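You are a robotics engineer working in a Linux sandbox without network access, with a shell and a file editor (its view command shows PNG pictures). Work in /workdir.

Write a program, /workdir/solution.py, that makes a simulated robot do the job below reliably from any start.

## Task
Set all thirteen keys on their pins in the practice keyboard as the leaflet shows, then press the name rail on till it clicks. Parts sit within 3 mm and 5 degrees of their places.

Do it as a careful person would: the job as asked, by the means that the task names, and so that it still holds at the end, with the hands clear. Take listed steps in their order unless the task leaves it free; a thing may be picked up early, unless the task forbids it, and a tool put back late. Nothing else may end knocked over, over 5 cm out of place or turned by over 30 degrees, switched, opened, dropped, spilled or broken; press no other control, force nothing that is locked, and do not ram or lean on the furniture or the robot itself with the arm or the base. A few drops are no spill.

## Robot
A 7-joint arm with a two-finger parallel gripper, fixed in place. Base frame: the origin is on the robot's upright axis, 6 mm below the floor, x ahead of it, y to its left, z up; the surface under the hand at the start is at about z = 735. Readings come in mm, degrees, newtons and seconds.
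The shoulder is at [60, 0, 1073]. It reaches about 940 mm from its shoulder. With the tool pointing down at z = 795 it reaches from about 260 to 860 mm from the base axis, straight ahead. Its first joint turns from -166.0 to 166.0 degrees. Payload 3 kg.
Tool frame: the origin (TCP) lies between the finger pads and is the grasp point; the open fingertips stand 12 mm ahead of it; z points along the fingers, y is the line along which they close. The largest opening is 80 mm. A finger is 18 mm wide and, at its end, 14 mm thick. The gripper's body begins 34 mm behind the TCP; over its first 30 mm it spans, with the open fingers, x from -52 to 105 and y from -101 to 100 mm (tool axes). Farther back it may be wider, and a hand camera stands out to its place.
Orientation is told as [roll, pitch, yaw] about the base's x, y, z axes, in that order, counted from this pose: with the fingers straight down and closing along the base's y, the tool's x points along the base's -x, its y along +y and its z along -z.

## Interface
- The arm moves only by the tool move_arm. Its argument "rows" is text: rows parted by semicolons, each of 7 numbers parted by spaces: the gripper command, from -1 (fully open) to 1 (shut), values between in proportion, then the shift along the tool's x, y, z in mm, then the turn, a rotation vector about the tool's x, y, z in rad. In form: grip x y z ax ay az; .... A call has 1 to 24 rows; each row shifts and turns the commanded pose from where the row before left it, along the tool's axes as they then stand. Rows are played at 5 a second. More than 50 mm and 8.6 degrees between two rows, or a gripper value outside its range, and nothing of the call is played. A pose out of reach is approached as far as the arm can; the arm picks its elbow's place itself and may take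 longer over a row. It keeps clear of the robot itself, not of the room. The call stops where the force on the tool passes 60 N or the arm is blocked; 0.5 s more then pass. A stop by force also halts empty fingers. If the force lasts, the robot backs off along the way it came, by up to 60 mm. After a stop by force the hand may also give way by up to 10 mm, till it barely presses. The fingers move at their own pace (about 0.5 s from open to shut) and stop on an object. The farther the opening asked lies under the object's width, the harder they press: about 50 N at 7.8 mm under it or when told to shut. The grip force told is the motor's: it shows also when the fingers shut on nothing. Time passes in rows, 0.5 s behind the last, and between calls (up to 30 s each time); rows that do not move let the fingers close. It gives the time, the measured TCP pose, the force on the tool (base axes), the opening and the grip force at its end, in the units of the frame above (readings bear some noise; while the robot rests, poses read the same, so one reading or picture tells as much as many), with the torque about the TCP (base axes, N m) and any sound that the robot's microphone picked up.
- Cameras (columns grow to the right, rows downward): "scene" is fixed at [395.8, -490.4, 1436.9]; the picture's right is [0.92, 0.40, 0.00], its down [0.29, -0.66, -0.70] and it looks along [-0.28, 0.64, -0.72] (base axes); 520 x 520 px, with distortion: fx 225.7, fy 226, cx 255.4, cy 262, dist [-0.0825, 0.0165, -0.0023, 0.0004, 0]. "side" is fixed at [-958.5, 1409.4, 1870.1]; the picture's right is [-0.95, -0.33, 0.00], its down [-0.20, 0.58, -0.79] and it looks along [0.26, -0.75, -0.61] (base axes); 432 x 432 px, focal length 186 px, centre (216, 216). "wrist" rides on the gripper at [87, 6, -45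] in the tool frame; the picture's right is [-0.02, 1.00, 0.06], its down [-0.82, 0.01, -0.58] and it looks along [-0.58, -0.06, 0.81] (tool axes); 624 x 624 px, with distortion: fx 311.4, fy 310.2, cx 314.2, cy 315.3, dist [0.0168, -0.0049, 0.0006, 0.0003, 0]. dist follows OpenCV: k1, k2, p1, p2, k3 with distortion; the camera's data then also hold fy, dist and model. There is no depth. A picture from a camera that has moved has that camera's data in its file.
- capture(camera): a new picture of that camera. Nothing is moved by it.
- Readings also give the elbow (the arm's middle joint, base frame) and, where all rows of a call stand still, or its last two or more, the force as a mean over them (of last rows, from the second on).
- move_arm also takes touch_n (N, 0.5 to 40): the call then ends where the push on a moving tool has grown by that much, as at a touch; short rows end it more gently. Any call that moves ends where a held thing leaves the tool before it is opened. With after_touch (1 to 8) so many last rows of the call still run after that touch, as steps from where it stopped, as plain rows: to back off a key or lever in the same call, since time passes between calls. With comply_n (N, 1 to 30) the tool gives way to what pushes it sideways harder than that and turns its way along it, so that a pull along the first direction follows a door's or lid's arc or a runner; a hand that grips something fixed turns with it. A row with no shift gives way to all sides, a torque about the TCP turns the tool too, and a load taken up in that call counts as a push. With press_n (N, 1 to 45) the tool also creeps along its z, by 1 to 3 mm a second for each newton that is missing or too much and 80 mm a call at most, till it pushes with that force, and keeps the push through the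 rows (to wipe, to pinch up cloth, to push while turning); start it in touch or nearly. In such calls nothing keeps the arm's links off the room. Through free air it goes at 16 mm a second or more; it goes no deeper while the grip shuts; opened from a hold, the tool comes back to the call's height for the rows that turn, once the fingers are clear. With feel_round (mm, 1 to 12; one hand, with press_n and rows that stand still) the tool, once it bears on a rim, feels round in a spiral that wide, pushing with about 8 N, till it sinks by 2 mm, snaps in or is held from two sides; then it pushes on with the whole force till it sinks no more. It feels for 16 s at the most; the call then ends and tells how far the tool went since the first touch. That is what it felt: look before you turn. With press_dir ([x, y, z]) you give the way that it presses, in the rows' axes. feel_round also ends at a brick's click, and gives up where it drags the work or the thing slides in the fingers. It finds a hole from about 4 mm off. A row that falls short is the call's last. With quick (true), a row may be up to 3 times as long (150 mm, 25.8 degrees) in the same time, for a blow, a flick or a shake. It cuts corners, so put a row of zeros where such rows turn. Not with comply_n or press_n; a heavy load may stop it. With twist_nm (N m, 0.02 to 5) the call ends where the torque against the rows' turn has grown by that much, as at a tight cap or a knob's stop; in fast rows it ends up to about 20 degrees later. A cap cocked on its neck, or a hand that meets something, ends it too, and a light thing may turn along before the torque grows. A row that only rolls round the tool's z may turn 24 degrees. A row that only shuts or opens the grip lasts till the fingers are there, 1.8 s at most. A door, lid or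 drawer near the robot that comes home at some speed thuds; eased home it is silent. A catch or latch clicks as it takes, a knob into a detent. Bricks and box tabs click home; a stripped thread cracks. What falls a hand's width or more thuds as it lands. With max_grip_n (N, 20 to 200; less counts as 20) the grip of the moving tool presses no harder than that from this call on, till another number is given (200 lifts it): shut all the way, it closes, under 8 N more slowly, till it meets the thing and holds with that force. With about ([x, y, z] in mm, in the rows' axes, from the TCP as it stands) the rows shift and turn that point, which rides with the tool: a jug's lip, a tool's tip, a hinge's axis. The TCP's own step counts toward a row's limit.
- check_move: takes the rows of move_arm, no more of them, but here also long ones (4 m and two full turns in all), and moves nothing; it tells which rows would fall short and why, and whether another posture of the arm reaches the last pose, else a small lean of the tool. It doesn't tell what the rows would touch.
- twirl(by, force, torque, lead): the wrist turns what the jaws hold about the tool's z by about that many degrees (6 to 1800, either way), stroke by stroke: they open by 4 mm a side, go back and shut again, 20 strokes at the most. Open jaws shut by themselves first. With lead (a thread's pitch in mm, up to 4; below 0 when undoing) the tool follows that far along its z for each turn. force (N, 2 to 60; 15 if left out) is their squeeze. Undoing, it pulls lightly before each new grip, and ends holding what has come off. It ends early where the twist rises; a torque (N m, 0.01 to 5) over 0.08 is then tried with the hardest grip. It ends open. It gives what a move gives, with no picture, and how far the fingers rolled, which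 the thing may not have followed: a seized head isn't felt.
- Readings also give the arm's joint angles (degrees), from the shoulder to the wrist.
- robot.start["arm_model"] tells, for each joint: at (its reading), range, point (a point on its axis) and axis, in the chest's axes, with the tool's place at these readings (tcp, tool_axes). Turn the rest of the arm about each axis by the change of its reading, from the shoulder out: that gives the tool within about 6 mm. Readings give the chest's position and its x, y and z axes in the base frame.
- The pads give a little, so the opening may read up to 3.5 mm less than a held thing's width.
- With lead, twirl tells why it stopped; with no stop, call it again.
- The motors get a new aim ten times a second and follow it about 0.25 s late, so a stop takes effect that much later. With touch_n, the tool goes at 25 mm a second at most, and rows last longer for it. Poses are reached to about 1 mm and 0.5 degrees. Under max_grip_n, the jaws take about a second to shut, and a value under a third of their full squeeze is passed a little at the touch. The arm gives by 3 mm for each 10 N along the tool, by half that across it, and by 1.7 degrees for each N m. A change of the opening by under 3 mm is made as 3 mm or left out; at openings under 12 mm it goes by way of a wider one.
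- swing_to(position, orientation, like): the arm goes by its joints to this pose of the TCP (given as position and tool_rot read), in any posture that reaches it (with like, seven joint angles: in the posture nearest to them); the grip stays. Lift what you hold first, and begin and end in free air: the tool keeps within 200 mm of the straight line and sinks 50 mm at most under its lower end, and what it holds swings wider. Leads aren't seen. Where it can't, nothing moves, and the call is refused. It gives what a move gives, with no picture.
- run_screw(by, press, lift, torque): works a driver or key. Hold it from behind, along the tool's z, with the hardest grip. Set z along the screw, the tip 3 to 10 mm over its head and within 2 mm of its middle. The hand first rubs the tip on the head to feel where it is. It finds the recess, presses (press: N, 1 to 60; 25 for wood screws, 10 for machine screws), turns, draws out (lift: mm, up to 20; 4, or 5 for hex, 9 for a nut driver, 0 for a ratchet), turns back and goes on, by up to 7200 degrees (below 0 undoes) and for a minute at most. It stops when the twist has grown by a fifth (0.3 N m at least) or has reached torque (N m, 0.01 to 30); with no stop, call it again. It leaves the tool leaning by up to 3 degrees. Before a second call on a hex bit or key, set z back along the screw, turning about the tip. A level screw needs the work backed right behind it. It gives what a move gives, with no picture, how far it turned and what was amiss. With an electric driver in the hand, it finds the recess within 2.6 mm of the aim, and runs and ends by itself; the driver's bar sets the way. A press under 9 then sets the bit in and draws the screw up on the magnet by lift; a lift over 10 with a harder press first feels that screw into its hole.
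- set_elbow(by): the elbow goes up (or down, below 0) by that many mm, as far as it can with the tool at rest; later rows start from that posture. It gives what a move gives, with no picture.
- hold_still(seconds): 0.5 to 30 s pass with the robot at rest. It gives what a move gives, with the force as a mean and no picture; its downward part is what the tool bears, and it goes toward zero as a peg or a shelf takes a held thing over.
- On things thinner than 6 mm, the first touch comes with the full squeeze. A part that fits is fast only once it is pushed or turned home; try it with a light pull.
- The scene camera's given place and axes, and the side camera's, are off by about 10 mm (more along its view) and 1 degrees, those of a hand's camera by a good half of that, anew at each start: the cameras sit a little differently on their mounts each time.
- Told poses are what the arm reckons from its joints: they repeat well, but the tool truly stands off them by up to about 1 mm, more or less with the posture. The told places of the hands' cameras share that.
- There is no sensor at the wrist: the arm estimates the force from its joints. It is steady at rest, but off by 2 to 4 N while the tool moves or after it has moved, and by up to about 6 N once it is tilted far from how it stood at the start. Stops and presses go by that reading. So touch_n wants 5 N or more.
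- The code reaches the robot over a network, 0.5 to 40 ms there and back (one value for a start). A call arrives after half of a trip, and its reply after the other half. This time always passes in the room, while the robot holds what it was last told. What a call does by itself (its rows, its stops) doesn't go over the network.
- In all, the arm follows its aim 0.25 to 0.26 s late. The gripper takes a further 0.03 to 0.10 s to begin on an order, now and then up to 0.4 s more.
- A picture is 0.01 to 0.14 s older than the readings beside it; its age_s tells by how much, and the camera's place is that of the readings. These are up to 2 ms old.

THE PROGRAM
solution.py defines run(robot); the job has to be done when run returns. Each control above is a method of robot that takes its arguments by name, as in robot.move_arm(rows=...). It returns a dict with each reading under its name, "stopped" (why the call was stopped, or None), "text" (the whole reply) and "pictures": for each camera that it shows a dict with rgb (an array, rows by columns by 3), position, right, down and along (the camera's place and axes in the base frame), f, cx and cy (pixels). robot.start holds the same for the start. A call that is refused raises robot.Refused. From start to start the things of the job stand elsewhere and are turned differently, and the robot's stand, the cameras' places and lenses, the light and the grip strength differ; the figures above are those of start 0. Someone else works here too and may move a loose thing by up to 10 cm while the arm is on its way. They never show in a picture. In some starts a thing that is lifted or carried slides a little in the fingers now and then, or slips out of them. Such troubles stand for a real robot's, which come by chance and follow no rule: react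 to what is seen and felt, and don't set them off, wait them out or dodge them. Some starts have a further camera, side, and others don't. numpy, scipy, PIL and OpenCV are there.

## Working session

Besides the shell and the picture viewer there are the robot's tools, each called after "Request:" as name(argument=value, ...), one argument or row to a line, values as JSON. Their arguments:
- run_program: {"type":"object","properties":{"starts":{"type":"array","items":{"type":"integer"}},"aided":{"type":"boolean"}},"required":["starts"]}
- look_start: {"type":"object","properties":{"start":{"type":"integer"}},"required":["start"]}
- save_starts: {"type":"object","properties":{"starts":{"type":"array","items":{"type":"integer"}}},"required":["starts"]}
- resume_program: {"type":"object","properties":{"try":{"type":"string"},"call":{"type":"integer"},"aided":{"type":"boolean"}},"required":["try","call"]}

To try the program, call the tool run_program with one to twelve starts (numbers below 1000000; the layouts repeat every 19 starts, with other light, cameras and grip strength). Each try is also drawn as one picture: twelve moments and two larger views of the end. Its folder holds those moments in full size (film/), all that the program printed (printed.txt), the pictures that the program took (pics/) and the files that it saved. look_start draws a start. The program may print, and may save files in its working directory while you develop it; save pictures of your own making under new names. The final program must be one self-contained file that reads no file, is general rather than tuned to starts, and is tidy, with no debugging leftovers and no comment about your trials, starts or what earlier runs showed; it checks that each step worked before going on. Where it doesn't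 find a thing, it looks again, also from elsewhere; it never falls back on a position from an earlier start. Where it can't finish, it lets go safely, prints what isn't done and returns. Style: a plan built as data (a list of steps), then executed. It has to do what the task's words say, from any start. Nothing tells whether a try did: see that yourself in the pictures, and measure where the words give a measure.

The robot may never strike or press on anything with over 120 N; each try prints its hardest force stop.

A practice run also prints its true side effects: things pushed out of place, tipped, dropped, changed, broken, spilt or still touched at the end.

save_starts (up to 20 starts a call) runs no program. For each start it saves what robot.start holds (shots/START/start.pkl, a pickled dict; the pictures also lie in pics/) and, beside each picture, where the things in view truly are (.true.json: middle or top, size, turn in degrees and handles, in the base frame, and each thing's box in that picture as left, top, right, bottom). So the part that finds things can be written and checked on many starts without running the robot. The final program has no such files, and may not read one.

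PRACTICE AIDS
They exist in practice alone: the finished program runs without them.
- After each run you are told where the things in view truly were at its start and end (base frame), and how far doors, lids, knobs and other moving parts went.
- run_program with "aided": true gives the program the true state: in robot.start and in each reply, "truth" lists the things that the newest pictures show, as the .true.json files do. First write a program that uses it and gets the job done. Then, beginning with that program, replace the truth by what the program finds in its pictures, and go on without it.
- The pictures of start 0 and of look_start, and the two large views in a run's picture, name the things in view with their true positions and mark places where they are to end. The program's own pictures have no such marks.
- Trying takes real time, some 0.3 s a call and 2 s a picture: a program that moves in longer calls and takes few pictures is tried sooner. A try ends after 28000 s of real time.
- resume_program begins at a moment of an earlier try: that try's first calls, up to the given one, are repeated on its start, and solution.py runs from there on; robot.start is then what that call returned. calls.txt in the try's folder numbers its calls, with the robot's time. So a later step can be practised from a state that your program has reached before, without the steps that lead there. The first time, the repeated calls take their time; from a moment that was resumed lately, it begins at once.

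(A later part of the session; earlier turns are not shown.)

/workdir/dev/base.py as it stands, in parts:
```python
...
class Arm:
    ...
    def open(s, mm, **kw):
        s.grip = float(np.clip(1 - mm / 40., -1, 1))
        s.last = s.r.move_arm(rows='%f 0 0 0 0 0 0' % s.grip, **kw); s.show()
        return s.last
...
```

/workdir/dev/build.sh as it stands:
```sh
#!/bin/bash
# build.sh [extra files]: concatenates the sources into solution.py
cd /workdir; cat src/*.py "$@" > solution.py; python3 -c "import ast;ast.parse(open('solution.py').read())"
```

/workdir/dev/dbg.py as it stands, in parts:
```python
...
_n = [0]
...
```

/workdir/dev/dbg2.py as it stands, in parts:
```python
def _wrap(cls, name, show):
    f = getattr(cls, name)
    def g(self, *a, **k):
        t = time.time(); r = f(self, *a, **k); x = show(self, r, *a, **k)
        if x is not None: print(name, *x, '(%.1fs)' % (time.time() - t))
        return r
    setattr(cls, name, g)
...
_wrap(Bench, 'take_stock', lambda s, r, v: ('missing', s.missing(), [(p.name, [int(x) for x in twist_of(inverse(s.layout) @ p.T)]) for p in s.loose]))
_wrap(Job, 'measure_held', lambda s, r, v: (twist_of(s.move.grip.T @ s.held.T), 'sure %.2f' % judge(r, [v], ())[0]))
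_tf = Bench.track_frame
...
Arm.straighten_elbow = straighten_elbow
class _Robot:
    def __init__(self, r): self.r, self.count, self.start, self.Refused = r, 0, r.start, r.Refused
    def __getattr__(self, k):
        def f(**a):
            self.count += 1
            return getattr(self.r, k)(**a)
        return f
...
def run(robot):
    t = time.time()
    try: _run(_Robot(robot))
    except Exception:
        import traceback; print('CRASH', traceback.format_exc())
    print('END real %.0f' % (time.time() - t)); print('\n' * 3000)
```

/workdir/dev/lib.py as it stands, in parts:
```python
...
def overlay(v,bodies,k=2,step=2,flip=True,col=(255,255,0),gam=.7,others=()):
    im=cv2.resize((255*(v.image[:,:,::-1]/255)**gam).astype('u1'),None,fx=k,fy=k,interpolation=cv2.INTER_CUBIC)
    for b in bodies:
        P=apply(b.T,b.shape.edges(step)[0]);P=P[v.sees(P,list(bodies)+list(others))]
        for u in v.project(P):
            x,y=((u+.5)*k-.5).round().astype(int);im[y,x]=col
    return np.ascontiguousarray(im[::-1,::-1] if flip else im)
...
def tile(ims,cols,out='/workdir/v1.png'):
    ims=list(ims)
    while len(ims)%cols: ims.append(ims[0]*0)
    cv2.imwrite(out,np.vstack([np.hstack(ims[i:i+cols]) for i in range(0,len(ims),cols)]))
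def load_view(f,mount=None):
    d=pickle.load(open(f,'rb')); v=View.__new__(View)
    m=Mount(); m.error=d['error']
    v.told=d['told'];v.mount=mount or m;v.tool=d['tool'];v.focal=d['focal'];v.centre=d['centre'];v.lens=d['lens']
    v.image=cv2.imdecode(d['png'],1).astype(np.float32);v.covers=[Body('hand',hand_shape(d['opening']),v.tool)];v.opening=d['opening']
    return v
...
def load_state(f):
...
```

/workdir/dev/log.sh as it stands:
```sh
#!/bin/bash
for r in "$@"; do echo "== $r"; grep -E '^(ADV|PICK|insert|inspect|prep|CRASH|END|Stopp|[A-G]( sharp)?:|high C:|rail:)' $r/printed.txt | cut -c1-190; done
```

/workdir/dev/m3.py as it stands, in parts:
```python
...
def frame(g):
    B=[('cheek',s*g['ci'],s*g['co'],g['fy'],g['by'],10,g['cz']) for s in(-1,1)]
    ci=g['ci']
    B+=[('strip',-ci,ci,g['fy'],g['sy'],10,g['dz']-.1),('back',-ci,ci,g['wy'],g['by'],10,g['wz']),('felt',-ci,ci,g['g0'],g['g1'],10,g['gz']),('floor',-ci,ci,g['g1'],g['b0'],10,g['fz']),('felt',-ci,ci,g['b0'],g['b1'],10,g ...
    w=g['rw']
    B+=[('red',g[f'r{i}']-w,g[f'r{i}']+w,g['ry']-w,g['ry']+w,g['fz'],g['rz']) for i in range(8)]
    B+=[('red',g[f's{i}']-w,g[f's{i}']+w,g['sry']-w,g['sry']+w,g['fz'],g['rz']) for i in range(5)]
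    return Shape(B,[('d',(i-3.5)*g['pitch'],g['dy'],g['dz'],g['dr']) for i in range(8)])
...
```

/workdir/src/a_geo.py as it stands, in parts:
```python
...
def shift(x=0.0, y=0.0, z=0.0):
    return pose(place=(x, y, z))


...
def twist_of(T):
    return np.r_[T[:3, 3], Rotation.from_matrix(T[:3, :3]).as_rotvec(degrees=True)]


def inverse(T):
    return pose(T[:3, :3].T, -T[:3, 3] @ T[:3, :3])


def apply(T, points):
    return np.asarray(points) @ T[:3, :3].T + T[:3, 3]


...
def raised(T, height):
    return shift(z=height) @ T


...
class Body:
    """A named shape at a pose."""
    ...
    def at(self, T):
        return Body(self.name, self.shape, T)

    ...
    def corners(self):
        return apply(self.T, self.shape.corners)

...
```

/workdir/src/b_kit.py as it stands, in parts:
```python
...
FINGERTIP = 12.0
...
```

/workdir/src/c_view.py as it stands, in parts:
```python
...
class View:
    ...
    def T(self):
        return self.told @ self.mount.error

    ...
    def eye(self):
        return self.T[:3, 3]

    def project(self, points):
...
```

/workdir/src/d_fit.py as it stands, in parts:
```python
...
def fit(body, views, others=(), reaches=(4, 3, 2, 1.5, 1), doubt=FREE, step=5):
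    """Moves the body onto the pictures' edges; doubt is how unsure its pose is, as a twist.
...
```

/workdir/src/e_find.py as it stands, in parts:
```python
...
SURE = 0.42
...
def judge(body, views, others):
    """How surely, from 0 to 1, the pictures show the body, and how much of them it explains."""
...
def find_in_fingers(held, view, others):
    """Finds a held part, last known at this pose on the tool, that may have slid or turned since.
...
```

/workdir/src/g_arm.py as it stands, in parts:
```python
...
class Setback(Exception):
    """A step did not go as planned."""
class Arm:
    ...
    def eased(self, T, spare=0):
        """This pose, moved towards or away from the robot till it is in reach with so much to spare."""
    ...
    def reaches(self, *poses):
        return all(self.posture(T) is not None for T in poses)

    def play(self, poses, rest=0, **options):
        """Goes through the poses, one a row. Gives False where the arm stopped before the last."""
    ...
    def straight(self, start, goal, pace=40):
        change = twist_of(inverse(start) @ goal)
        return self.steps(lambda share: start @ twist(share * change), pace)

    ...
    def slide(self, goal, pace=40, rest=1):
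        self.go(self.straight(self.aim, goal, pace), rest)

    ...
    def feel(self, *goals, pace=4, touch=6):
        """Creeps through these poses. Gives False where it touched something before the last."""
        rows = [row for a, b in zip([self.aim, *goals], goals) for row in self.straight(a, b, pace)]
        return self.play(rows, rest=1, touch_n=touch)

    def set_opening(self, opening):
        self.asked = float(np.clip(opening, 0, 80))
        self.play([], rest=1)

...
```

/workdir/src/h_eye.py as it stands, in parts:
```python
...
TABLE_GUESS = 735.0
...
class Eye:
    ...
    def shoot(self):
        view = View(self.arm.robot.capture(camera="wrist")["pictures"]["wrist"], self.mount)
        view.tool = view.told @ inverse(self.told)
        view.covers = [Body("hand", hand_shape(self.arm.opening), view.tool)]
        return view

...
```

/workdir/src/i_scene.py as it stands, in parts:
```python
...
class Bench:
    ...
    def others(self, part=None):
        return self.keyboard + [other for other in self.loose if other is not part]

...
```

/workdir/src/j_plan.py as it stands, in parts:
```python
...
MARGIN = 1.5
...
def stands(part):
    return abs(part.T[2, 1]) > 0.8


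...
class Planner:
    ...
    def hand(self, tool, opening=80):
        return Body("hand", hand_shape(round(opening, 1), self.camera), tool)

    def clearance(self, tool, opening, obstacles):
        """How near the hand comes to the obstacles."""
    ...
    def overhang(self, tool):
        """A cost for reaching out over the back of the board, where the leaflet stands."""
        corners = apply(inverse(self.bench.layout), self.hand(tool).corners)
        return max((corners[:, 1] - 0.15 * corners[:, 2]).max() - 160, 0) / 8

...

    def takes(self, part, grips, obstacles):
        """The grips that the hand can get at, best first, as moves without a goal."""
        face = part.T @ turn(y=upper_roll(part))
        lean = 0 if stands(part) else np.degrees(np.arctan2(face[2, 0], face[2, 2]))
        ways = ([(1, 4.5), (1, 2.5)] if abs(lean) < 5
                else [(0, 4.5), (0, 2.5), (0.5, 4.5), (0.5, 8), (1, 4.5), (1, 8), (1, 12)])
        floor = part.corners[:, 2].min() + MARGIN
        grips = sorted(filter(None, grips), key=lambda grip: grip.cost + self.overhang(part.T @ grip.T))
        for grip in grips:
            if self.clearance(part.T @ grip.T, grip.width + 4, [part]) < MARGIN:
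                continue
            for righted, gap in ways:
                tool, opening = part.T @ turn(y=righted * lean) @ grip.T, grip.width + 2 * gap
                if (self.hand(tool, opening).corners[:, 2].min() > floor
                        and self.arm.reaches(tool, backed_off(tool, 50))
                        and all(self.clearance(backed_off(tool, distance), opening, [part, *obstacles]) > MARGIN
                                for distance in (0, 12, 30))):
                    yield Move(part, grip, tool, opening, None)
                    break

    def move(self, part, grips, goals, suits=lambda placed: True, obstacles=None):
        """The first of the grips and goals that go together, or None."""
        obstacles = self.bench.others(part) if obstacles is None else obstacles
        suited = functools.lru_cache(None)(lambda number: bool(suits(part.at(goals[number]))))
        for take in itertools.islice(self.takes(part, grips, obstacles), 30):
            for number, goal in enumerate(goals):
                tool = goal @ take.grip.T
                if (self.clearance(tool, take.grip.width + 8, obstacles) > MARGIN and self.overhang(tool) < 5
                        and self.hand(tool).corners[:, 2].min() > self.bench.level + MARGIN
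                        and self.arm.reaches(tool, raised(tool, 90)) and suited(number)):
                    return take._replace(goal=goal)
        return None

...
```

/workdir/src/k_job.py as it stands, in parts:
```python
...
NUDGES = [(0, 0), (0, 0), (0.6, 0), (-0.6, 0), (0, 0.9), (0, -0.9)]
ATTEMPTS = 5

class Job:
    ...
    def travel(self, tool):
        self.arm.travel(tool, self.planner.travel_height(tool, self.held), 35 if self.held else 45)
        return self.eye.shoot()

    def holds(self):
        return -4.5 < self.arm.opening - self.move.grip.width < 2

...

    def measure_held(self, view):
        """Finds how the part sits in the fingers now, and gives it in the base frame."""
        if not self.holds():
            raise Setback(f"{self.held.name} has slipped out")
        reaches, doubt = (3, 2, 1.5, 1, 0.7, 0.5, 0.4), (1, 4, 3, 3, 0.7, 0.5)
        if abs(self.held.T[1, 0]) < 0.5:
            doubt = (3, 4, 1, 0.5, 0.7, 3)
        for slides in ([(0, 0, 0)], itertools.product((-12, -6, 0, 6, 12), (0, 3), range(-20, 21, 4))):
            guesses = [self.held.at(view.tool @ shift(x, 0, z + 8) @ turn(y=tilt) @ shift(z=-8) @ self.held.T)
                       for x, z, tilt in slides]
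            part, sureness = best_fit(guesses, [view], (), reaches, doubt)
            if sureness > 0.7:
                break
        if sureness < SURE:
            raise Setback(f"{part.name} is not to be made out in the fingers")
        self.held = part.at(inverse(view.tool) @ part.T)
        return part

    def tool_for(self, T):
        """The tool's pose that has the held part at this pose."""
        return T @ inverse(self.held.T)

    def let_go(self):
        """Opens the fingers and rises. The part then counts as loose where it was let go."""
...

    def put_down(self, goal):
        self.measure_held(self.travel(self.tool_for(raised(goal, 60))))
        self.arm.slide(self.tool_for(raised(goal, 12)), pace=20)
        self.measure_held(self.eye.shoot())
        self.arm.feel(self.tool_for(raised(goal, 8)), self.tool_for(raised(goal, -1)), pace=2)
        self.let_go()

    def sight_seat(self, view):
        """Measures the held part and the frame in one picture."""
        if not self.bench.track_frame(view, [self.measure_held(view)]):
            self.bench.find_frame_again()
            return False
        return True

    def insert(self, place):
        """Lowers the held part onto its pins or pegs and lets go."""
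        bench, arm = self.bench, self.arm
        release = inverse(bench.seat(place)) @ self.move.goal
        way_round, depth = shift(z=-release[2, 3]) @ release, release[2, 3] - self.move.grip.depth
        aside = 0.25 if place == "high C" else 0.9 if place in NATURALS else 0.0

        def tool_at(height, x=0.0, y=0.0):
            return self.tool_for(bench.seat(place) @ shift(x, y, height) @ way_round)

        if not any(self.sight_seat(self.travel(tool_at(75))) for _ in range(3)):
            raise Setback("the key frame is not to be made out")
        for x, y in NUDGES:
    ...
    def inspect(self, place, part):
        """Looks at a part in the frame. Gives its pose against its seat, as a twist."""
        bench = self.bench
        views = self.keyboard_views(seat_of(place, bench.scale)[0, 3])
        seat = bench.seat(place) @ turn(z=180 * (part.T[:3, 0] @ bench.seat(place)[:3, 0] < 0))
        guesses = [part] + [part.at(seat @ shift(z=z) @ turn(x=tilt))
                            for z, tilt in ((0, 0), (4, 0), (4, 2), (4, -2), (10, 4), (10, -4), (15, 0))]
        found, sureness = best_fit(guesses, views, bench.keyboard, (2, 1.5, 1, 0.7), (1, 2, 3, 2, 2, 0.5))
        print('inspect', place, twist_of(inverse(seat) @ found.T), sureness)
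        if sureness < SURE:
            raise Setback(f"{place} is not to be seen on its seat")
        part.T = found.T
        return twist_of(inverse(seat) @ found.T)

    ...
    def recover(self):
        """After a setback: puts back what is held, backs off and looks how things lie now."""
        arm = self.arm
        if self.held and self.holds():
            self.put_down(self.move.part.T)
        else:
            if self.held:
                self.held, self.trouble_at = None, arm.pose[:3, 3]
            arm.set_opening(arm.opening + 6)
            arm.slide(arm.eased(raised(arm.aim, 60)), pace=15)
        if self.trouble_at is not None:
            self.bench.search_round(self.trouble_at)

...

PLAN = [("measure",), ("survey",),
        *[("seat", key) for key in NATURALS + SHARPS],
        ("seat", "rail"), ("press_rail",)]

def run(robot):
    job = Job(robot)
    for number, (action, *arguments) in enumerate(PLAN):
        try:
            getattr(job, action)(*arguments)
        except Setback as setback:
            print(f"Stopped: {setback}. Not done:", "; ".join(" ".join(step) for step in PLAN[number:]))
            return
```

```bash
cd /workdir && python3 - <<'EOF'
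p='/workdir/src/k_job.py';s=open(p).read()
a=s.index('        reaches, doubt = (3, 2, 1.5');b=s.index('    def tool_for')
s=s[:a]+'''        held, sureness = find_in_fingers(self.held, view, self.bench.keyboard)
        if sureness < SURE:
            raise Setback(f"{held.name} is not to be made out in the fingers")
        self.held = held
        return held.at(view.tool @ held.T)

'''+s[b:]
a=s.index('    def put_down');b=s.index('    def sight_seat')
s=s[:a]+'''    def put_down(self, goal):
        """Sets the held part down. One that has turned too far for the arm rights itself as it lands."""
        arm, floor = self.arm, self.held.at(goal).corners[:, 2].min()

        def landing():
            tool = self.tool_for(goal)
            if self.planner.allows(tool, self.move.grip, self.bench.others()):
                return tool
            if stands(self.held.at(goal)):
                raise Setback(f"{self.held.name} has turned in the fingers")
            return goal @ self.move.grip.T

        def above(gap):
            tool = landing()
            return raised(tool, floor + gap - self.held.at(tool @ self.held.T).corners[:, 2].min())

        self.glance_at_held(self.travel(above(60)))
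        arm.slide(above(12), pace=20)
        self.glance_at_held(self.eye.shoot())
        arm.feel(above(8), raised(landing(), -1), pace=2)
        self.let_go()

'''+s[b:]
s=s.replace('''    def measure_held(self, view):
        """Finds how the part sits in the fingers now, and gives it in the base frame."""
        if not self.holds():
            raise Setback(f"{self.held.name} has slipped out")
        held, sureness = find_in_fingers(self.held, view, self.bench.keyboard)
        if sureness < SURE:
            raise Setback(f"{held.name} is not to be made out in the fingers")
        self.held = held
        return held.at(view.tool @ held.T)
''','''    def glance_at_held(self, view):
        """Finds how the part sits in the fingers now. Gives False where the view does not tell."""
        if not self.holds():
            raise Setback(f"{self.held.name} has slipped out")
        held, sureness = find_in_fingers(self.held, view, self.bench.keyboard)
        if sureness > SURE:
            self.held = held
        return sureness > SURE

    def measure_held(self, view):
        """The held part as the view shows it, in the base frame."""
        if not self.glance_at_held(view):
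            raise Setback(f"{self.held.name} is not to be made out in the fingers")
        return self.held.at(view.tool @ self.held.T)
''')
s=s.replace("self.put_down(self.move.part.T)","self.put_down(self.move.goal if stands(self.move.part) else self.move.part.T)")
s=s.replace("way_round, depth = shift(z=-release[2, 3]) @ release, release[2, 3] - self.move.grip.depth","way_round = shift(z=-release[2, 3]) @ release")
s=s.replace("ATTEMPTS = 5","ATTEMPTS = 8")
s=s.replace('''

PLAN = [''','''
    def withdraw(self):
        """Sets down what may still be held, and lifts the hand clear."""
        arm = self.arm
        if self.held and self.holds():
            try:
                self.put_down(self.move.goal if stands(self.move.part) else self.move.part.T)
            except Setback:
                arm.feel(raised(arm.aim, self.bench.level + FINGERTIP - arm.aim[2, 3]), touch=8)
                arm.set_opening(arm.opening + 8)
        arm.play(arm.straight(arm.aim, arm.eased(raised(arm.aim, max(TABLE_GUESS + 250 - arm.aim[2, 3], 0)))))


PLAN = [''')
s=s.replace('''            return
''' if False else '''PLAN[number:]))
            return''','''PLAN[number:]))
            break
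    job.withdraw()''')
open(p,'w').write(s)
p='/workdir/src/j_plan.py';s=open(p).read()
s=s.replace('''                tool = goal @ take.grip.T
                if (self.clearance(tool, take.grip.width + 8, obstacles) > MARGIN and self.overhang(tool) < 5
                        and self.hand(tool).corners[:, 2].min() > self.bench.level + MARGIN
                        and self.arm.reaches(tool, raised(tool, 90)) and suited(number)):
''','''                if self.allows(goal @ take.grip.T, take.grip, obstacles) and suited(number):
''')
s=s.replace('''    def takes(self''','''    def allows(self, tool, grip, obstacles):
        """Whether the hand can come down to this pose and open there."""
        return (self.clearance(tool, grip.width + 8, obstacles) > MARGIN and self.overhang(tool) < 5
                and self.hand(tool).corners[:, 2].min() > self.bench.level + MARGIN
                and self.arm.reaches(tool, raised(tool, 90)))

    def takes(self''')
open(p,'w').write(s)
p='/workdir/dev/dbg2.py';s=open(p).read()
s=s.replace("""_wrap(Job, 'measure_held', lambda s, r, v: (twist_of(s.move.grip.T @ s.held.T), 'sure %.2f' % judge(r, [v], ())[0]))""","""_wrap(Job, 'glance_at_held', lambda s, r, v: (r, twist_of(shift(z=-9) @ s.held.T @ s.move.grip.T @ shift(z=9)), 'sure %.2f' % judge(s.held.at(v.tool @ s.held.T), [v], s.bench.keyboard)[0]))""")
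open(p,'w').write(s)
EOF
tail -32 src/k_job.py; ls runs/011_start1/s*; python3 dev/resume.py runs/011_start1 243
```

```text
        for x in (0, -100, 100):
            print(self.press(top + [x * self.bench.scale, 0, 4], 90, 45))
            part = self.bench.fitted.pop('rail')
            self.inspect('rail', part.at(self.bench.frame.T @ part.T))
            self.bench.fitted['rail'] = part

    def withdraw(self):
        """Sets down what may still be held, and lifts the hand clear."""
        arm = self.arm
        if self.held and self.holds():
            try:
                self.put_down(self.move.goal if stands(self.move.part) else self.move.part.T)
            except Setback:
                arm.feel(raised(arm.aim, self.bench.level + FINGERTIP - arm.aim[2, 3]), touch=8)
                arm.set_opening(arm.opening + 8)
        arm.play(arm.straight(arm.aim, arm.eased(raised(arm.aim, max(TABLE_GUESS + 250 - arm.aim[2, 3], 0)))))


PLAN = [("measure",), ("survey",),
        *[("seat", key) for key in NATURALS + SHARPS],
        ("seat", "rail"), ("press_rail",)]


def run(robot):
    job = Job(robot)
    for number, (action, *arguments) in enumerate(PLAN):
        try:
            getattr(job, action)(*arguments)
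        except Setback as setback:
            print(f"Stopped: {setback}. Not done:", "; ".join(" ".join(step) for step in PLAN[number:]))
            break
    job.withdraw()
runs/011_start1/s0040.pkl
runs/011_start1/s0058.pkl
runs/011_start1/s0076.pkl
runs/011_start1/s0094.pkl
runs/011_start1/s0115.pkl
runs/011_start1/s0128.pkl
runs/011_start1/s0148.pkl
runs/011_start1/s0166.pkl
runs/011_start1/s0184.pkl
runs/011_start1/s0202.pkl
runs/011_start1/s0225.pkl
runs/011_start1/s0243.pkl
runs/011_start1/s0261.pkl
runs/011_start1/s0318.pkl
runs/011_start1/solution.py
```

Request:
resume_program(
  try="011_start1",
  call=243,
)

```text
start 1: the program ran to its end; ended at 819 s after 315 calls; force stops 0; side effects: none; picture: runs/013_start1/film.png
truly, at the start (base frame, mm): key frame middle [308.0, 473.0, 766.0], turned -51.0 degrees; red dot key middle [464.0, 291.0, 743.0], turned -49.0 degrees; orange dot key middle [96.0, 719.0, 743.0], turned -49.0 degrees; yellow dot key middle [179.0, 594.0, 743.0], turned -34.0 degrees; green dot key middle [396.0, 369.0, 743.0], turned 121.0 degrees; teal dot key middle [554.0, 186.0, 743.0], turned -49.0 degrees; blue dot key middle [496.0, 253.0, 743.0], turned -49.0 degrees; purple dot key middle [36.0, 787.0, 743.0], turned -49.0 degrees; wide red dot key middle [127.0, 682.0, 743.0], turned -49.0 degrees; sharp key middle [157.0, 648.0, 749.0], turned -47.0 degrees; sharp key middle [412.0, 310.0, 749.0], turned 137.0 degrees; sharp key middle [66.0, 754.0, 749.0], turned -49.0 degrees; sharp key middle [526.0, 220.0, 749.0], turned -49.0 degrees; sharp key middle [53.0, 482.0, 749.0], turned -139.0 degrees; name rail middle [343.0, 175.0, 746.0], turned 120.0 degrees; keyboard project board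 middle [270.0, 465.0, 728.0], turned -49.0 degrees
truly, at the end (base frame, mm): key frame middle [308.0, 473.0, 766.0], turned -51.0 degrees; red dot key middle [264.0, 535.0, 771.0], turned -51.0 degrees; orange dot key middle [277.0, 518.0, 771.0], turned -51.0 degrees; yellow dot key middle [291.0, 501.0, 771.0], turned -51.0 degrees; green dot key middle [305.0, 484.0, 771.0], turned -51.0 degrees; teal dot key middle [319.0, 467.0, 771.0], turned -51.0 degrees; blue dot key middle [333.0, 450.0, 771.0], turned -51.0 degrees; purple dot key middle [346.0, 433.0, 771.0], turned -51.0 degrees; wide red dot key middle [360.0, 417.0, 771.0], turned -51.0 degrees; sharp key middle [328.0, 493.0, 777.0], turned -51.0 degrees; sharp key middle [345.0, 474.0, 777.0], turned -51.0 degrees; sharp key middle [287.0, 543.0, 777.0], turned -51.0 degrees; sharp key middle [304.0, 523.0, 777.0], turned -51.0 degrees; sharp key middle [53.0, 482.0, 749.0], turned -139.0 degrees; name rail middle [343.0, 175.0, 746.0], turned 120.0 degrees; keyboard project board middle [270.0, 465.0, 728.0], turned -49.0 degrees
```

```bash
cd /workdir && dev/log.sh runs/013_start1; grep -v '^$' runs/013_start1/printed.txt | awk '/ADVANCE A sharp/{f=1} f' | grep -v '^      ' | cut -c1-200 | head -30
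```

```text
== runs/013_start1
ADVANCE C sharp call 244 view 0
PICK sharp grip [0.0, -40.0, 22.2, -127.3, 127.3, 0.0] w 9.8 d 5.5 cost 0.0 op 18.8 polar [ 92. 729. 770. -51.  -0.  -0.] goal [-67.2, 27.7, 51.2, 0.0, 0.0, -0.1]
insert C sharp [ 0.3   0.04  8.34 -0.03  0.09 -0.19] 8.479061206085925
inspect C sharp [ 1.3  -0.63 -0.43  0.69 -4.3  -0.19] 0.6206045085440498
ADVANCE C sharp call 271 view 7
PICK sharp grip [0.0, -40.0, 22.2, -127.3, 127.3, 0.0] w 9.8 d 5.5 cost 0.0 op 18.8 polar [ 69. 553. 798. -30.  -0.  -1.] goal [-67.6, 27.9, 51.0, 0.0, 0.0, -0.0]
insert C sharp [-0.15  0.35  5.97  0.   -0.14  0.  ] 6.075580923110708
inspect C sharp [-1.35 -0.75 -0.36  0.61  3.6   0.14] 0.6398907246482329
ADVANCE D sharp call 295 view 14
PICK sharp grip [0.0, -40.0, 22.2, -127.3, 127.3, 0.0] w 9.8 d 5.5 cost 0.0 op 18.8 polar [ 24. 477. 770.  17.   0.  -0.] goal [-41.5, 28.0, 51.1, 0.0, 0.0, -0.0]
insert D sharp [ 0.05  0.03  9.38  0.32  0.21 -0.04] 8.875758676769621
inspect D sharp [-0.48 -0.43 -0.72  0.75  0.06  0.63] 0.5824272503058718
ADVANCE F sharp call 323 view 21
PICK sharp grip [0.0, -40.0, 22.2, -127.3, 127.3, 0.0] w 9.8 d 5.5 cost 0.0 op 18.8 polar [ 84. 625. 770. -40.  -0.  -0.] goal [-2.7, 27.9, 51.1, 0.0, 0.0, -0.0]
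insert F sharp [ 0.38  0.71  6.66  0.63  0.1  -0.03] 7.226310874714551
inspect F sharp [-1.19 -0.63 -0.38  0.59  3.22  0.29] 0.6291072602241576
ADVANCE G sharp call 347 view 28
PICK sharp grip [0.0, -40.0, 22.2, -127.3, 127.3, 0.0] w 9.8 d 5.5 cost 0.0 op 18.8 polar [ 36. 472. 771.   4.   0.  -0.] goal [22.1, 27.8, 51.1, 0.0, 0.0, -0.1]
insert G sharp [-0.19  0.86  8.04  0.23 -0.27 -0.05] 8.13505185710261
inspect G sharp [-0.95  1.   -0.53  0.35  4.33 -0.31] 0.601440696153824
ADVANCE G sharp call 375 view 35
G sharp: no way to take hold of sharp
ADVANCE G sharp call 404 view 42
G sharp: no way to take hold of sharp
ADVANCE G sharp call 433 view 49
G sharp: no way to take hold of sharp
ADVANCE G sharp call 462 view 56
G sharp: no way to take hold of sharp
ADVANCE G sharp call 491 view 63
G sharp: no way to take hold of sharp
ADVANCE G sharp call 520 view 70
G sharp: no way to take hold of sharp
ADVANCE G sharp call 549 view 77
G sharp: no way to take hold of sharp
Stopped: G sharp could not be seated. Not done: seat G sharp; seat A sharp; seat rail; press_rail
END real 553
```

```bash
cd /workdir && cat > dev/t10.py <<'EOF'
exec(open('/workdir/dev/lib.py').read())
r='runs/013_start1/'
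ims=[]
for st,vs,place in (('0271',(5,6),'C sharp'),('0295',(12,13),'C sharp'),('0323',(19,20),'D sharp'),('0347',(26,27),'F sharp'),('0375',(33,34),'G sharp')):
    arm,b,_=load_state(r+'s%s.pkl'%st); b.fitted.pop(place,None)
    views=[load_view(r+'v%03d.pkl'%n) for n in vs]
    seat=b.seat(place);p=Body('sharp',b.shapes['sharp'],seat)
    for doubt,re in (((1,2,3,2,2,.5),(2,1.5,1,.7)),((1,2,3,2,.3,.5),(2,1.5,1,.7)),((1,2,3,2,2,.5),(2,1.5,1,.7,.5,.3,.3))):
        f=fit(p,views,b.keyboard,re,doubt,3)[0]
        print(place,twist_of(inverse(seat)@f.T),judge(f,views,b.keyboard))
    if st in('0271','0375'):
        for v in views:
            u=v.project(apply(seat,[0,-20,10]));k=4;x,y=((623-u)*k).astype(int)
            ims.append(overlay(v,[p],k=k,step=1,others=b.keyboard,col=(0,0,255))[y-450:y+450,x-200:x+200])
tile(ims,4)
EOF
python3 dev/t10.py
```

```text
C sharp [ 1.3  -0.63 -0.43  0.69 -4.3  -0.19] (0.6206045085440498, 180.38967310233517)
C sharp [ 0.59 -0.76 -0.27  0.64 -0.35 -0.53] (0.5907464498653305, 164.265548472607)
C sharp [ 1.31 -0.6  -0.44  0.68 -4.32 -0.18] (0.6231059317179869, 181.20441087850426)
C sharp [-1.35 -0.75 -0.36  0.61  3.6   0.14] (0.6398907246482329, 185.22551270272174)
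C sharp [-0.71 -0.75 -0.29  0.58  0.16  0.47] (0.5953800595205752, 165.04823976847757)
C sharp [-1.55 -0.76 -0.36  0.6   4.59  0.02] (0.6380329061493988, 182.29782845192705)
D sharp [-0.48 -0.43 -0.72  0.75  0.06  0.63] (0.5824272503058718, 162.89339586019003)
D sharp [-0.46 -0.42 -0.73  0.75 -0.    0.64] (0.5858771248582308, 163.86663092345964)
D sharp [-0.49 -0.52 -0.72  0.77  0.09  0.63] (0.5823425935607283, 162.72012495653394)
F sharp [-0.61 -0.56 -0.41  0.6   0.36  0.59] (0.6095643843041221, 171.249786056202)
F sharp [-0.55 -0.58 -0.4   0.6   0.03  0.61] (0.6090573731411549, 170.2330143253766)
F sharp [-0.81 -0.61 -0.38  0.59  1.33  0.49] (0.6163592433046226, 172.77423933501703)
G sharp [-0.97  1.04 -0.55  0.34  4.44 -0.32] (0.5925207201002946, 166.9945035163714)
G sharp [-0.29  0.97 -0.42  0.34  0.41  0.01] (0.5730140703088448, 153.1042806364364)
G sharp [-0.98  1.03 -0.54  0.35  4.45 -0.31] (0.5989399231550461, 169.44932759910608)
```

View /workdir/v1.png

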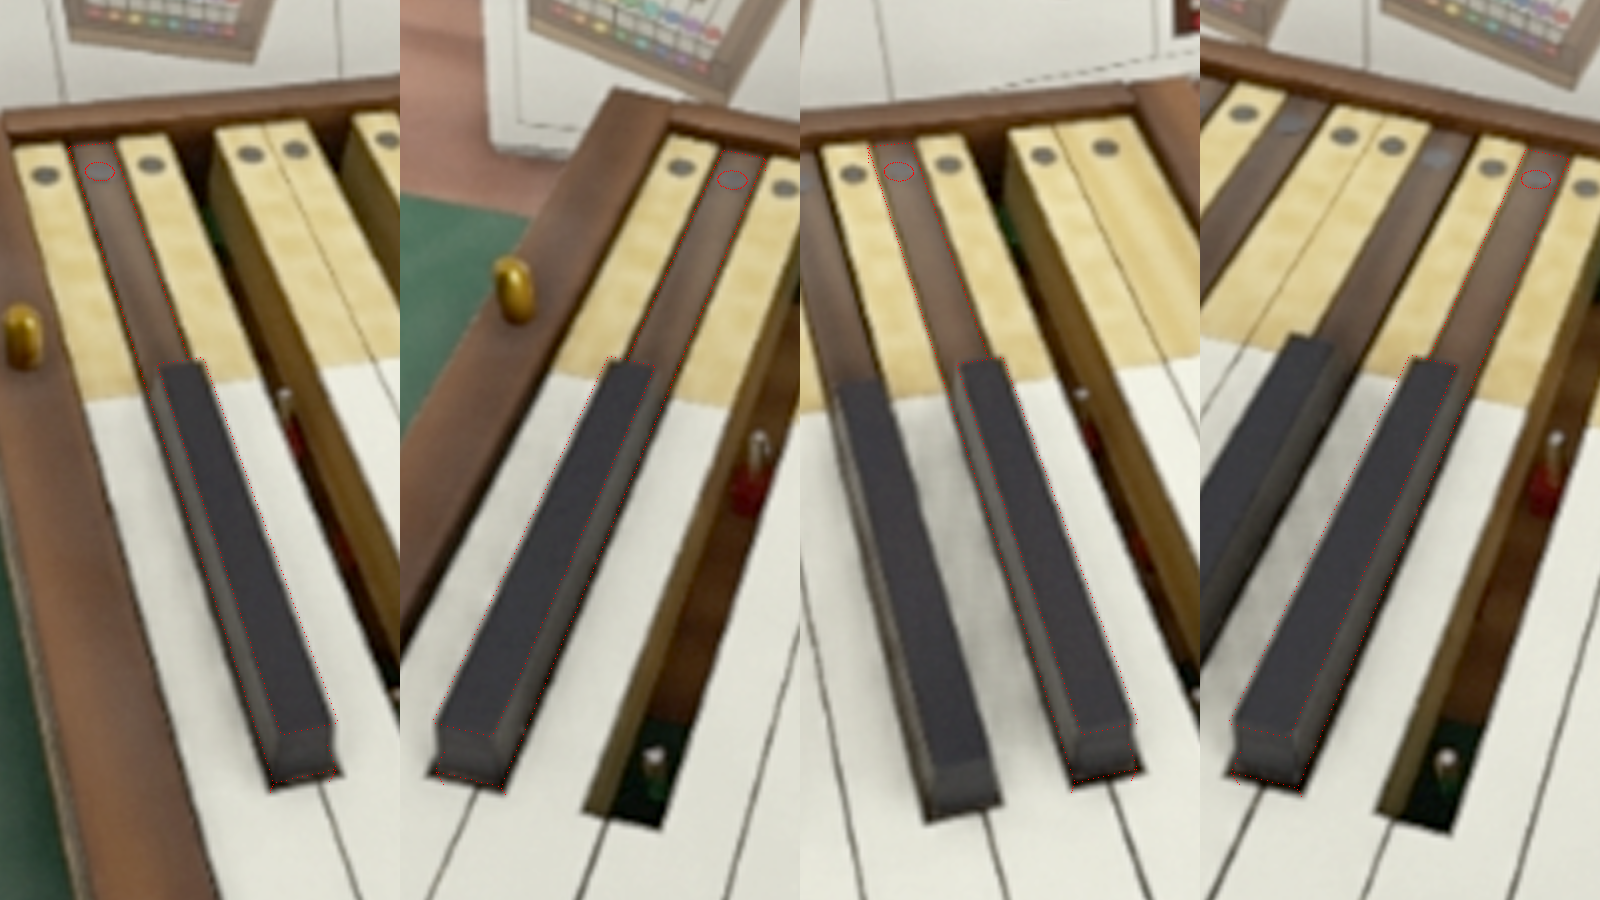

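```bash
cd /workdir && sed -i 's/(2, 1.5, 1, 0.7), (1, 2, 3, 2, 2, 0.5))/(2, 1.5, 1, 0.7), (1, 2, 3, 2, 0.4, 0.5))/' src/k_job.py
python3 - <<'EOF'
p='/workdir/dev/dbg2.py';s=open(p).read()
s=s.replace('''            return getattr(self.r, k)(**a)''','''            r = getattr(self.r, k)(**a)
            if r.get('truth'): _truth[:] = r['truth']; _all.append((self.count, _n[0], r['truth']))
            return r''')
s=s.replace('''class _Robot:''','''_truth, _all = [], []
def _true(body):
    if not _truth: return ''
    t = min(_truth, key=lambda t: np.linalg.norm(np.array(t.get('centre', [0, 0, 0])) - body.place))
    return 'TRUE %s d %s tilt %s' % (t['name'], (np.array(t['centre']) - body.place) @ body.T[:3, :3], t.get('tilt'))
_wrap(Job, 'inspect', lambda s, r, place, part: (_true(part),) if _truth else None)
class _Robot:''')
s=s.replace("""    print('END real""","""    pickle.dump(_all, open('truth.pkl', 'wb'))
    print('END real""")
open(p,'w').write(s)
EOF
python3 dev/resume.py runs/011_start1 243
```

```text
(no output)
```

Request:
resume_program(
  try="011_start1",
  call=243,
  aided=true,
)

```text
start 1: the program ran to its end; ended at 1080 s after 471 calls; force stops 0; side effects: none; picture: runs/014_start1/film.png
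truly, at the start (base frame, mm): key frame middle [308.0, 473.0, 766.0], turned -51.0 degrees; red dot key middle [464.0, 291.0, 743.0], turned -49.0 degrees; orange dot key middle [96.0, 719.0, 743.0], turned -49.0 degrees; yellow dot key middle [179.0, 594.0, 743.0], turned -34.0 degrees; green dot key middle [396.0, 369.0, 743.0], turned 121.0 degrees; teal dot key middle [554.0, 186.0, 743.0], turned -49.0 degrees; blue dot key middle [496.0, 253.0, 743.0], turned -49.0 degrees; purple dot key middle [36.0, 787.0, 743.0], turned -49.0 degrees; wide red dot key middle [127.0, 682.0, 743.0], turned -49.0 degrees; sharp key middle [157.0, 648.0, 749.0], turned -47.0 degrees; sharp key middle [412.0, 310.0, 749.0], turned 137.0 degrees; sharp key middle [66.0, 754.0, 749.0], turned -49.0 degrees; sharp key middle [526.0, 220.0, 749.0], turned -49.0 degrees; sharp key middle [53.0, 482.0, 749.0], turned -139.0 degrees; name rail middle [343.0, 175.0, 746.0], turned 120.0 degrees; keyboard project board middle [270.0, 465.0, 728.0], turned -49.0 degrees
truly, at the end (base frame, mm): key frame middle [308.0, 473.0, 766.0], turned -51.0 degrees; red dot key middle [264.0, 535.0, 771.0], turned -51.0 degrees; orange dot key middle [277.0, 518.0, 771.0], turned -51.0 degrees; yellow dot key middle [291.0, 501.0, 771.0], turned -51.0 degrees; green dot key middle [305.0, 484.0, 771.0], turned -51.0 degrees; teal dot key middle [319.0, 467.0, 771.0], turned -51.0 degrees; blue dot key middle [333.0, 451.0, 771.0], turned -51.0 degrees; purple dot key middle [346.0, 433.0, 771.0], turned -51.0 degrees; wide red dot key middle [360.0, 417.0, 771.0], turned -51.0 degrees; sharp key middle [328.0, 493.0, 777.0], turned -51.0 degrees; sharp key middle [344.0, 474.0, 777.0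], turned -51.0 degrees; sharp key middle [287.0, 543.0, 777.0], turned -51.0 degrees; sharp key middle [304.0, 523.0, 777.0], turned -51.0 degrees; sharp key middle [360.0, 455.0, 777.0], turned -51.0 degrees; name rail middle [164.0, 588.0, 746.0], turned 40.0 degrees; keyboard project board middle [270.0, 465.0, 728.0], turned -49.0 degrees
```

```bash
cd /workdir && dev/log.sh runs/014_start1 | grep -v ^ADV; grep -v '^$' runs/014_start1/printed.txt | awk '/ADVANCE rail/{f=1} f' | cut -c1-200 | head -44
```

```text
== runs/014_start1
PICK sharp grip [0.0, -40.0, 22.2, -127.3, 127.3, 0.0] w 9.8 d 5.5 cost 0.0 op 18.8 polar [ 92. 729. 770. -51.  -0.  -0.] goal [-67.2, 27.7, 51.2, 0.0, 0.0, -0.1]
insert C sharp [ 0.02 -0.23  8.32  0.04 -0.02 -0.17] 8.138011882351954
inspect C sharp [ 0.55 -0.85 -0.52  0.58 -0.57 -0.45] 0.5945530266860343
inspect TRUE sharp key d [-0.57 -0.2   0.88] tilt 0 (5.2s)
PICK sharp grip [0.0, -40.0, 22.2, -127.3, 127.3, 0.0] w 9.8 d 5.5 cost 0.0 op 18.8 polar [ 24. 477. 770.  17.   0.  -0.] goal [-41.4, 28.0, 51.0, 0.0, 0.0, -0.0]
insert D sharp [ 0.03  0.35  8.57  0.16 -0.1  -0.09] 7.842587429991951
inspect D sharp [-0.7  -0.71 -0.25  0.64  0.5   0.26] 0.6094762823677365
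inspect TRUE sharp key d [0.74 0.31 0.59] tilt 0 (5.3s)
PICK sharp grip [0.0, -40.0, 22.2, -127.3, 127.3, 0.0] w 9.8 d 5.5 cost 0.0 op 18.8 polar [ 84. 625. 770. -40.  -0.  -0.] goal [-2.9, 27.9, 51.0, 0.0, 0.0, -0.0]
insert F sharp [ 0.    0.57  8.32  0.28 -0.35  0.01] 7.283949523032165
inspect F sharp [-0.93 -0.33 -0.74  0.69  0.19  0.42] 0.5957838862528244
inspect TRUE sharp key d [ 0.58 -0.18  0.97] tilt 0 (5.3s)
PICK sharp grip [0.0, -40.0, 22.2, -127.3, 127.3, 0.0] w 9.8 d 5.5 cost 0.0 op 18.8 polar [ 36. 472. 771.   4.   0.  -0.] goal [22.5, 27.7, 51.1, 0.0, 0.0, -0.1]
insert G sharp [ 0.49  1.08  7.75  0.12 -0.06 -0.22] 7.071272586858994
inspect G sharp [-0.22  0.9  -0.36  0.26  0.36  0.46] 0.5649213967476509
inspect TRUE sharp key d [ 0.56 -1.22  0.86] tilt 0 (6.0s)
PICK sharp grip [0.0, -40.0, 22.2, 127.3, 127.3, -0.0] w 9.8 d 5.5 cost 2.0 op 18.8 polar [ 94. 514. 770.  37.  -0.   0.] goal [46.6, 28.0, 50.9, 0.0, 0.0, 0.0]
insert A sharp [-0.59 -0.55 13.64  0.26  0.42  0.14] 8.226107701214104
insert A sharp [-0.36  1.33 15.14  0.99  0.25  0.15] 7.84278883344224
insert A sharp [ 0.5   1.64 15.65  0.99  0.78 -0.15] 8.033747419166808
insert A sharp [-0.77  1.07 15.25 -1.65 -0.34  0.17] 8.76967482808886
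insert A sharp [-0.32  2.92 18.51  3.06  0.25 -0.16] 8.508868042291615
insert A sharp [-0.22  0.21  8.42 -0.23  0.17  0.28] 8.936267839137795
inspect A sharp [ 0.38  1.16 -1.12  0.46 -0.66 -0.13] 0.6061977925319592
inspect TRUE sharp key d [-1.06 -0.9   1.15] tilt 0 (10.3s)
PICK rail grip [0.0, 0.0, 12.0, -127.3, 127.3, 0.0] w 20.5 d 13.0 cost 0.0 op 29.5 polar [ 32. 333. 757.  88.  -0.   0.] goal [0.5, 40.0, 64.6, -0.0, -0.0, -90.0]
rail: rail is not to be made out in the fingers
PICK rail grip [0.0, 0.0, 12.0, -127.3, 127.3, 0.0] w 20.5 d 13.0 cost 0.0 op 29.5 polar [ 32. 333. 758.  87.   0.  -0.] goal [0.5, 40.0, 64.6, -0.0, -0.0, -90.0]
rail: rail is not to be made out in the fingers
PICK rail grip [0.0, 0.0, 12.0, -127.3, 127.3, 0.0] w 20.5 d 13.0 cost 0.0 op 29.5 polar [ 32. 333. 758.  87.   0.  -0.] goal [0.5, 40.0, 64.6, -0.0, -0.0, -90.0]
rail: rail is not to be made out in the fingers
PICK rail grip [0.0, 0.0, 12.0, -127.3, 127.3, 0.0] w 20.5 d 13.0 cost 0.0 op 29.5 polar [ 32. 333. 757.  87.   0.  -0.] goal [0.5, 40.0, 64.6, -0.0, -0.0, -90.0]
rail: the arm stopped: stopped in row 4: the held thing left the tool; the commanded pose is now the measured one
preparing (14.3s)
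PICK rail grip [7.1, -85.0, 0.0, -84.9, -35.2, 35.2] w 26.1 d 18.0 cost 0.5 op 35.1 polar [ 17. 313. 750. -79.  44.   9.] goal [220.0, 40.0, 107.0, -90.0, -0.0, -0.0]
preparing (14.3s)
PICK rail grip [0.0, -85.0, 9.9, -100.8, -100.8, -41.8] w 20.5 d 18.0 cost 0.5 op 29.5 polar [ 38. 542. 925. 181.  -1.  45.] goal [-180.0, -40.0, 13.0, 0.0, 0.0, 0.0]
PICK rail grip [0.0, 0.0, 12.0, -127.3, 127.3, 0.0] w 20.5 d 13.0 cost 0.0 op 29.5 polar [ 80. 597. 758. -41.  -0.  -0.] goal [0.5, 40.0, 64.6, -0.0, -0.0, -90.0]
rail: rail is not to be made out in the fingers
PICK rail grip [0.0, 0.0, 12.0, -127.3, 127.3, 0.0] w 20.5 d 13.0 cost 0.0 op 29.5 polar [ 80. 598. 757. -40.  -0.  -0.] goal [0.5, 40.0, 64.6, -0.0, -0.0, -90.0]
rail: rail is not to be made out in the fingers
Stopped: rail could not be seated. Not done: seat rail; press_rail
END real 946
ADVANCE rail call 405 view 45
PICK rail grip [0.0, 0.0, 12.0, -127.3, 127.3, 0.0] w 20.5 d 13.0 cost 0.0 op 29.5 polar [ 32. 333. 757.  88.  -0.   0.] goal [0.5, 40.0, 64.6, -0.0, -0.0, -90.0]
      . t629.3 n10  [343.4, 175.8, 851.7] err [-0.2, -0.3, 0.0, -0.0, -0.1, -0.2] F [-0.3, -0.7, 0.0] op 79.6 0.0 J [47, -6, -17, 168, -5, 18, -84]  
      . t631.3 n0  [343.4, 175.4, 851.9] err [0.2, -0.0, -0.2, 0.0, -0.1, -0.0] F [-0.5, 0.5, 0.0] op 79.6 0.0 J [33, -6, -2, 168, 0, 18, -87]  
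      swing [47.1, -6.9, -17.0, 168.1, -5.8, 18.7, -84.1] [33.7, -6.8, -2.1, 168.2, -0.4, 18.6, -87.8]
      . t632.2 n1  [343.4, 175.4, 851.9] err [0.2, -0.1, -0.2, -0.0, -0.1, -0.1] F [-0.5, 0.4, 0.0] op 79.6 0.1 J [33, -6, -2, 168, 0, 18, -87]  
   [view 45]
track rail True [ 0.11  0.21  0.67  0.15  0.   -0.07] sure 0.60
      . t633.4 n0  [343.4, 175.4, 851.9] err [0.1, -0.1, -0.1, -0.0, -0.1, -0.1] F [-0.5, 0.4, 0.0] op 29.2 0.0 J [33, -6, -2, 168, 0, 18, -87]  
      . t634.5 n2  [342.7, 175.8, 786.6] err [-0.3, 0.4, -0.2, 0.0, 0.0, -0.1] F [1.3, 0.4, -0.3] op 29.2 0.0 J [33, 9, 0, 166, 3, 4, -90]  
   [view 46]
track rail True [-0.03  0.04  0.26 -0.03 -0.    0.05] sure 0.65
      . t636.5 n6 {'touch_n': 7} [342.9, 175.7, 757.6] err [-0.1, 0.3, 0.0, 0.0, -0.0, -0.1] F [-0.3, -0.6, 0.0] op 29.2 0.0 J [31, 17, 0, 164, 3, -1, -90]  
      . t637.4 n0  [342.8, 175.8, 757.7] err [-0.2, 0.3, -0.1, 0.0, -0.1, -0.1] F [-0.3, -0.8, -0.5] op 19.8 49.6 J [31, 17, 0, 164, 3, -1, -90]  
      . t638.6 n3  [342.4, 175.4, 787.7] err [-0.1, 0.8, -0.1, -0.1, -0.0, -0.1] F [1.8, -0.1, -1.4] op 19.8 49.9 J [32, 9, 0, 166, 2, 4, -89]  
      . t644.9 n25  [340.9, 498.8, 883.5] err [-0.2, 0.9, 1.0, -0.0, 0.2, 0.1] F [0.3, 0.2, -0.8] op 19.8 50.3 J [45, 20, 15, 122, -8, 38, 117]  
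      . t646.8 n0  [340.1, 498.4, 883.9] err [0.1, -0.3, -0.0, -0.0, 0.2, 0.0] F [0.6, -0.2, -2.1] op 19.8 49.9 J [59, 19, 1, 122, 0, 37, 111]  
      swing [45.2, 20.3, 15.5, 122.6, -8.3, 38.0, 117.3] [59.6, 19.4, 1.0, 122.7, -0.1, 37.8, 111.7]
      . t647.7 n1  [340.0, 498.6, 884.8] err [0.2, 0.1, -0.3, 0.1, 0.3, 0.1] F [0.6, -0.2, -2.5] op 19.8 49.9 J [59, 19, 1, 122, 0, 37, 111]  
   [view 47]
glance_at_held False [0. 0. 0. 0. 0. 0.] sure 0.00 (3.0s)
rail: rail is not to be made out in the fingers
      . t656.0 n23  [343.7, 175.8, 854.7] err [0.2, -0.5, -1.0, 0.1, 0.1, 0.3] F [0.4, -0.8, -1.3] op 19.8 49.7 J [45, -7, -15, 168, -6, 18, -83]  
      . t658.0 n0  [343.8, 175.8, 854.5] err [0.2, -0.5, -0.1, -0.0, 0.1, -0.3] F [0.8, -0.8, -1.5] op 19.8 50.0 J [33, -7, -2, 168, 0, 18, -87]  
      swing [45.4, -7.7, -15.4, 168.3, -6.2, 18.8, -83.3] [33.5, -7.4, -2.0, 168.4, -0.7, 18.7, -87.5]
      . t659.1 n2  [343.4, 175.6, 817.3] err [0.2, -0.2, 0.3, 0.1, 0.1, -0.2] F [0.4, -0.2, -0.3] op 19.8 49.8 J [33, 1, -1, 167, 0, 10, -88]  
   [view 48]
glance_at_held False [0. 0. 0. 0. 0. 0.] sure 0.00 (3.0s)
      . t663.5 n3  [342.9, 175.9, 769.8] err [-0.3, 0.1, -0.2, 0.1, -0.0, -0.1] F [0.7, 0.3, -1.1] op 19.8 50.1 J [32, 14, 0, 165, 2, 0, -89]  
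   [view 49]
glance_at_held False [0. 0. 0. 0. 0. 0.] sure 0.00 (2.9s)
      . t668.7 n8 {'touch_n': 6} [342.9, 175.7, 757.6] err [-0.1, 0.2, -1.0, 0.0, -0.0, 0.4] F [-0.2, 0.1, 2.0] op 19.8 49.6 J [31, 17, 0, 164, 2, -2, -89]  
      . t669.7 n0  [342.7, 175.5, 756.4] err [-0.0, 0.5, 0.2, 0.0, -0.0, 0.4] F [0.2, -0.7, 0.3] op 28.8 0.0 J [31, 17, 0, 164, 2, -2, -89]  
      . t670.8 n3  [342.2, 175.7, 801.8] err [-0.5, 0.6, -0.2, 0.0, -0.0, 0.4] F [-0.2, -1.1, -0.5] op 28.8 0.0 J [32, 5, 0, 167, 1, 6, -88]  
      . t676.1 n23  [360.0, 241.9, 949.7] err [0.0, 0.1, -1.0, 0.0, 0.2, -0.1] F [0.7, -0.6, -0.8] op 28.8 0.1 J [1, -21, 39, 156, 20, 42, 68]  
      . t679.4 n0  [360.1, 242.1, 949.5] err [0.1, 0.3, -0.1, 0.0, 0.1, -0.2] F [0.9, -0.4, -0.3] op 28.8 0.0 J [37, -16, 1, 156, 1, 39, 82]  
      swing [1.3, -21.0, 39.9, 156.2, 20.4, 42.1, 68.7] [37.2, -16.6, 1.7, 156.9, 1.1, 39.7, 82.8]
      . t680.4 n1  [360.3, 242.0, 948.2] err [-0.1, 0.4, 0.5, 0.0, 0.2, -0.2] F [0.7, -0.3, 0.3] op 28.8 0.1 J [37, -16, 1, 156, 1, 39, 82]  
   [view 50]
      . t683.6 n12  [238.8, 239.2, 949.1] err [0.3, 0.1, -0.4, 0.1, 0.1, 0.1] F [0.1, 0.5, -1.0] op 28.8 0.0 J [60, -34, -8, 171, -7, 43, 13]  
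      . t684.6 n1  [238.8, 239.1, 949.0] err [0.3, 0.0, -0.3, 0.1, 0.1, 0.2] F [-0.1, 0.4, -0.8] op 28.8 0.0 J [59, -34, -8, 171, -7, 43, 13]  
   [view 51]
      . t686.4 n5  [384.8, 176.7, 930.6] err [-0.0, 0.8, 0.5, 0.1, 0.1, -0.0] F [0.4, -0.2, -1.7] op 28.8 0.0 J [46, -11, -19, 152, -1, 50, 14]  
      . t688.5 n0  [384.9, 176.4, 931.1] err [0.1, 0.2, -0.2, 0.1, -0.0, 0.0] F [0.4, -0.3, -1.7] op 28.8 0.1 J [27, -11, 0, 152, 3, 50, 10]  
```

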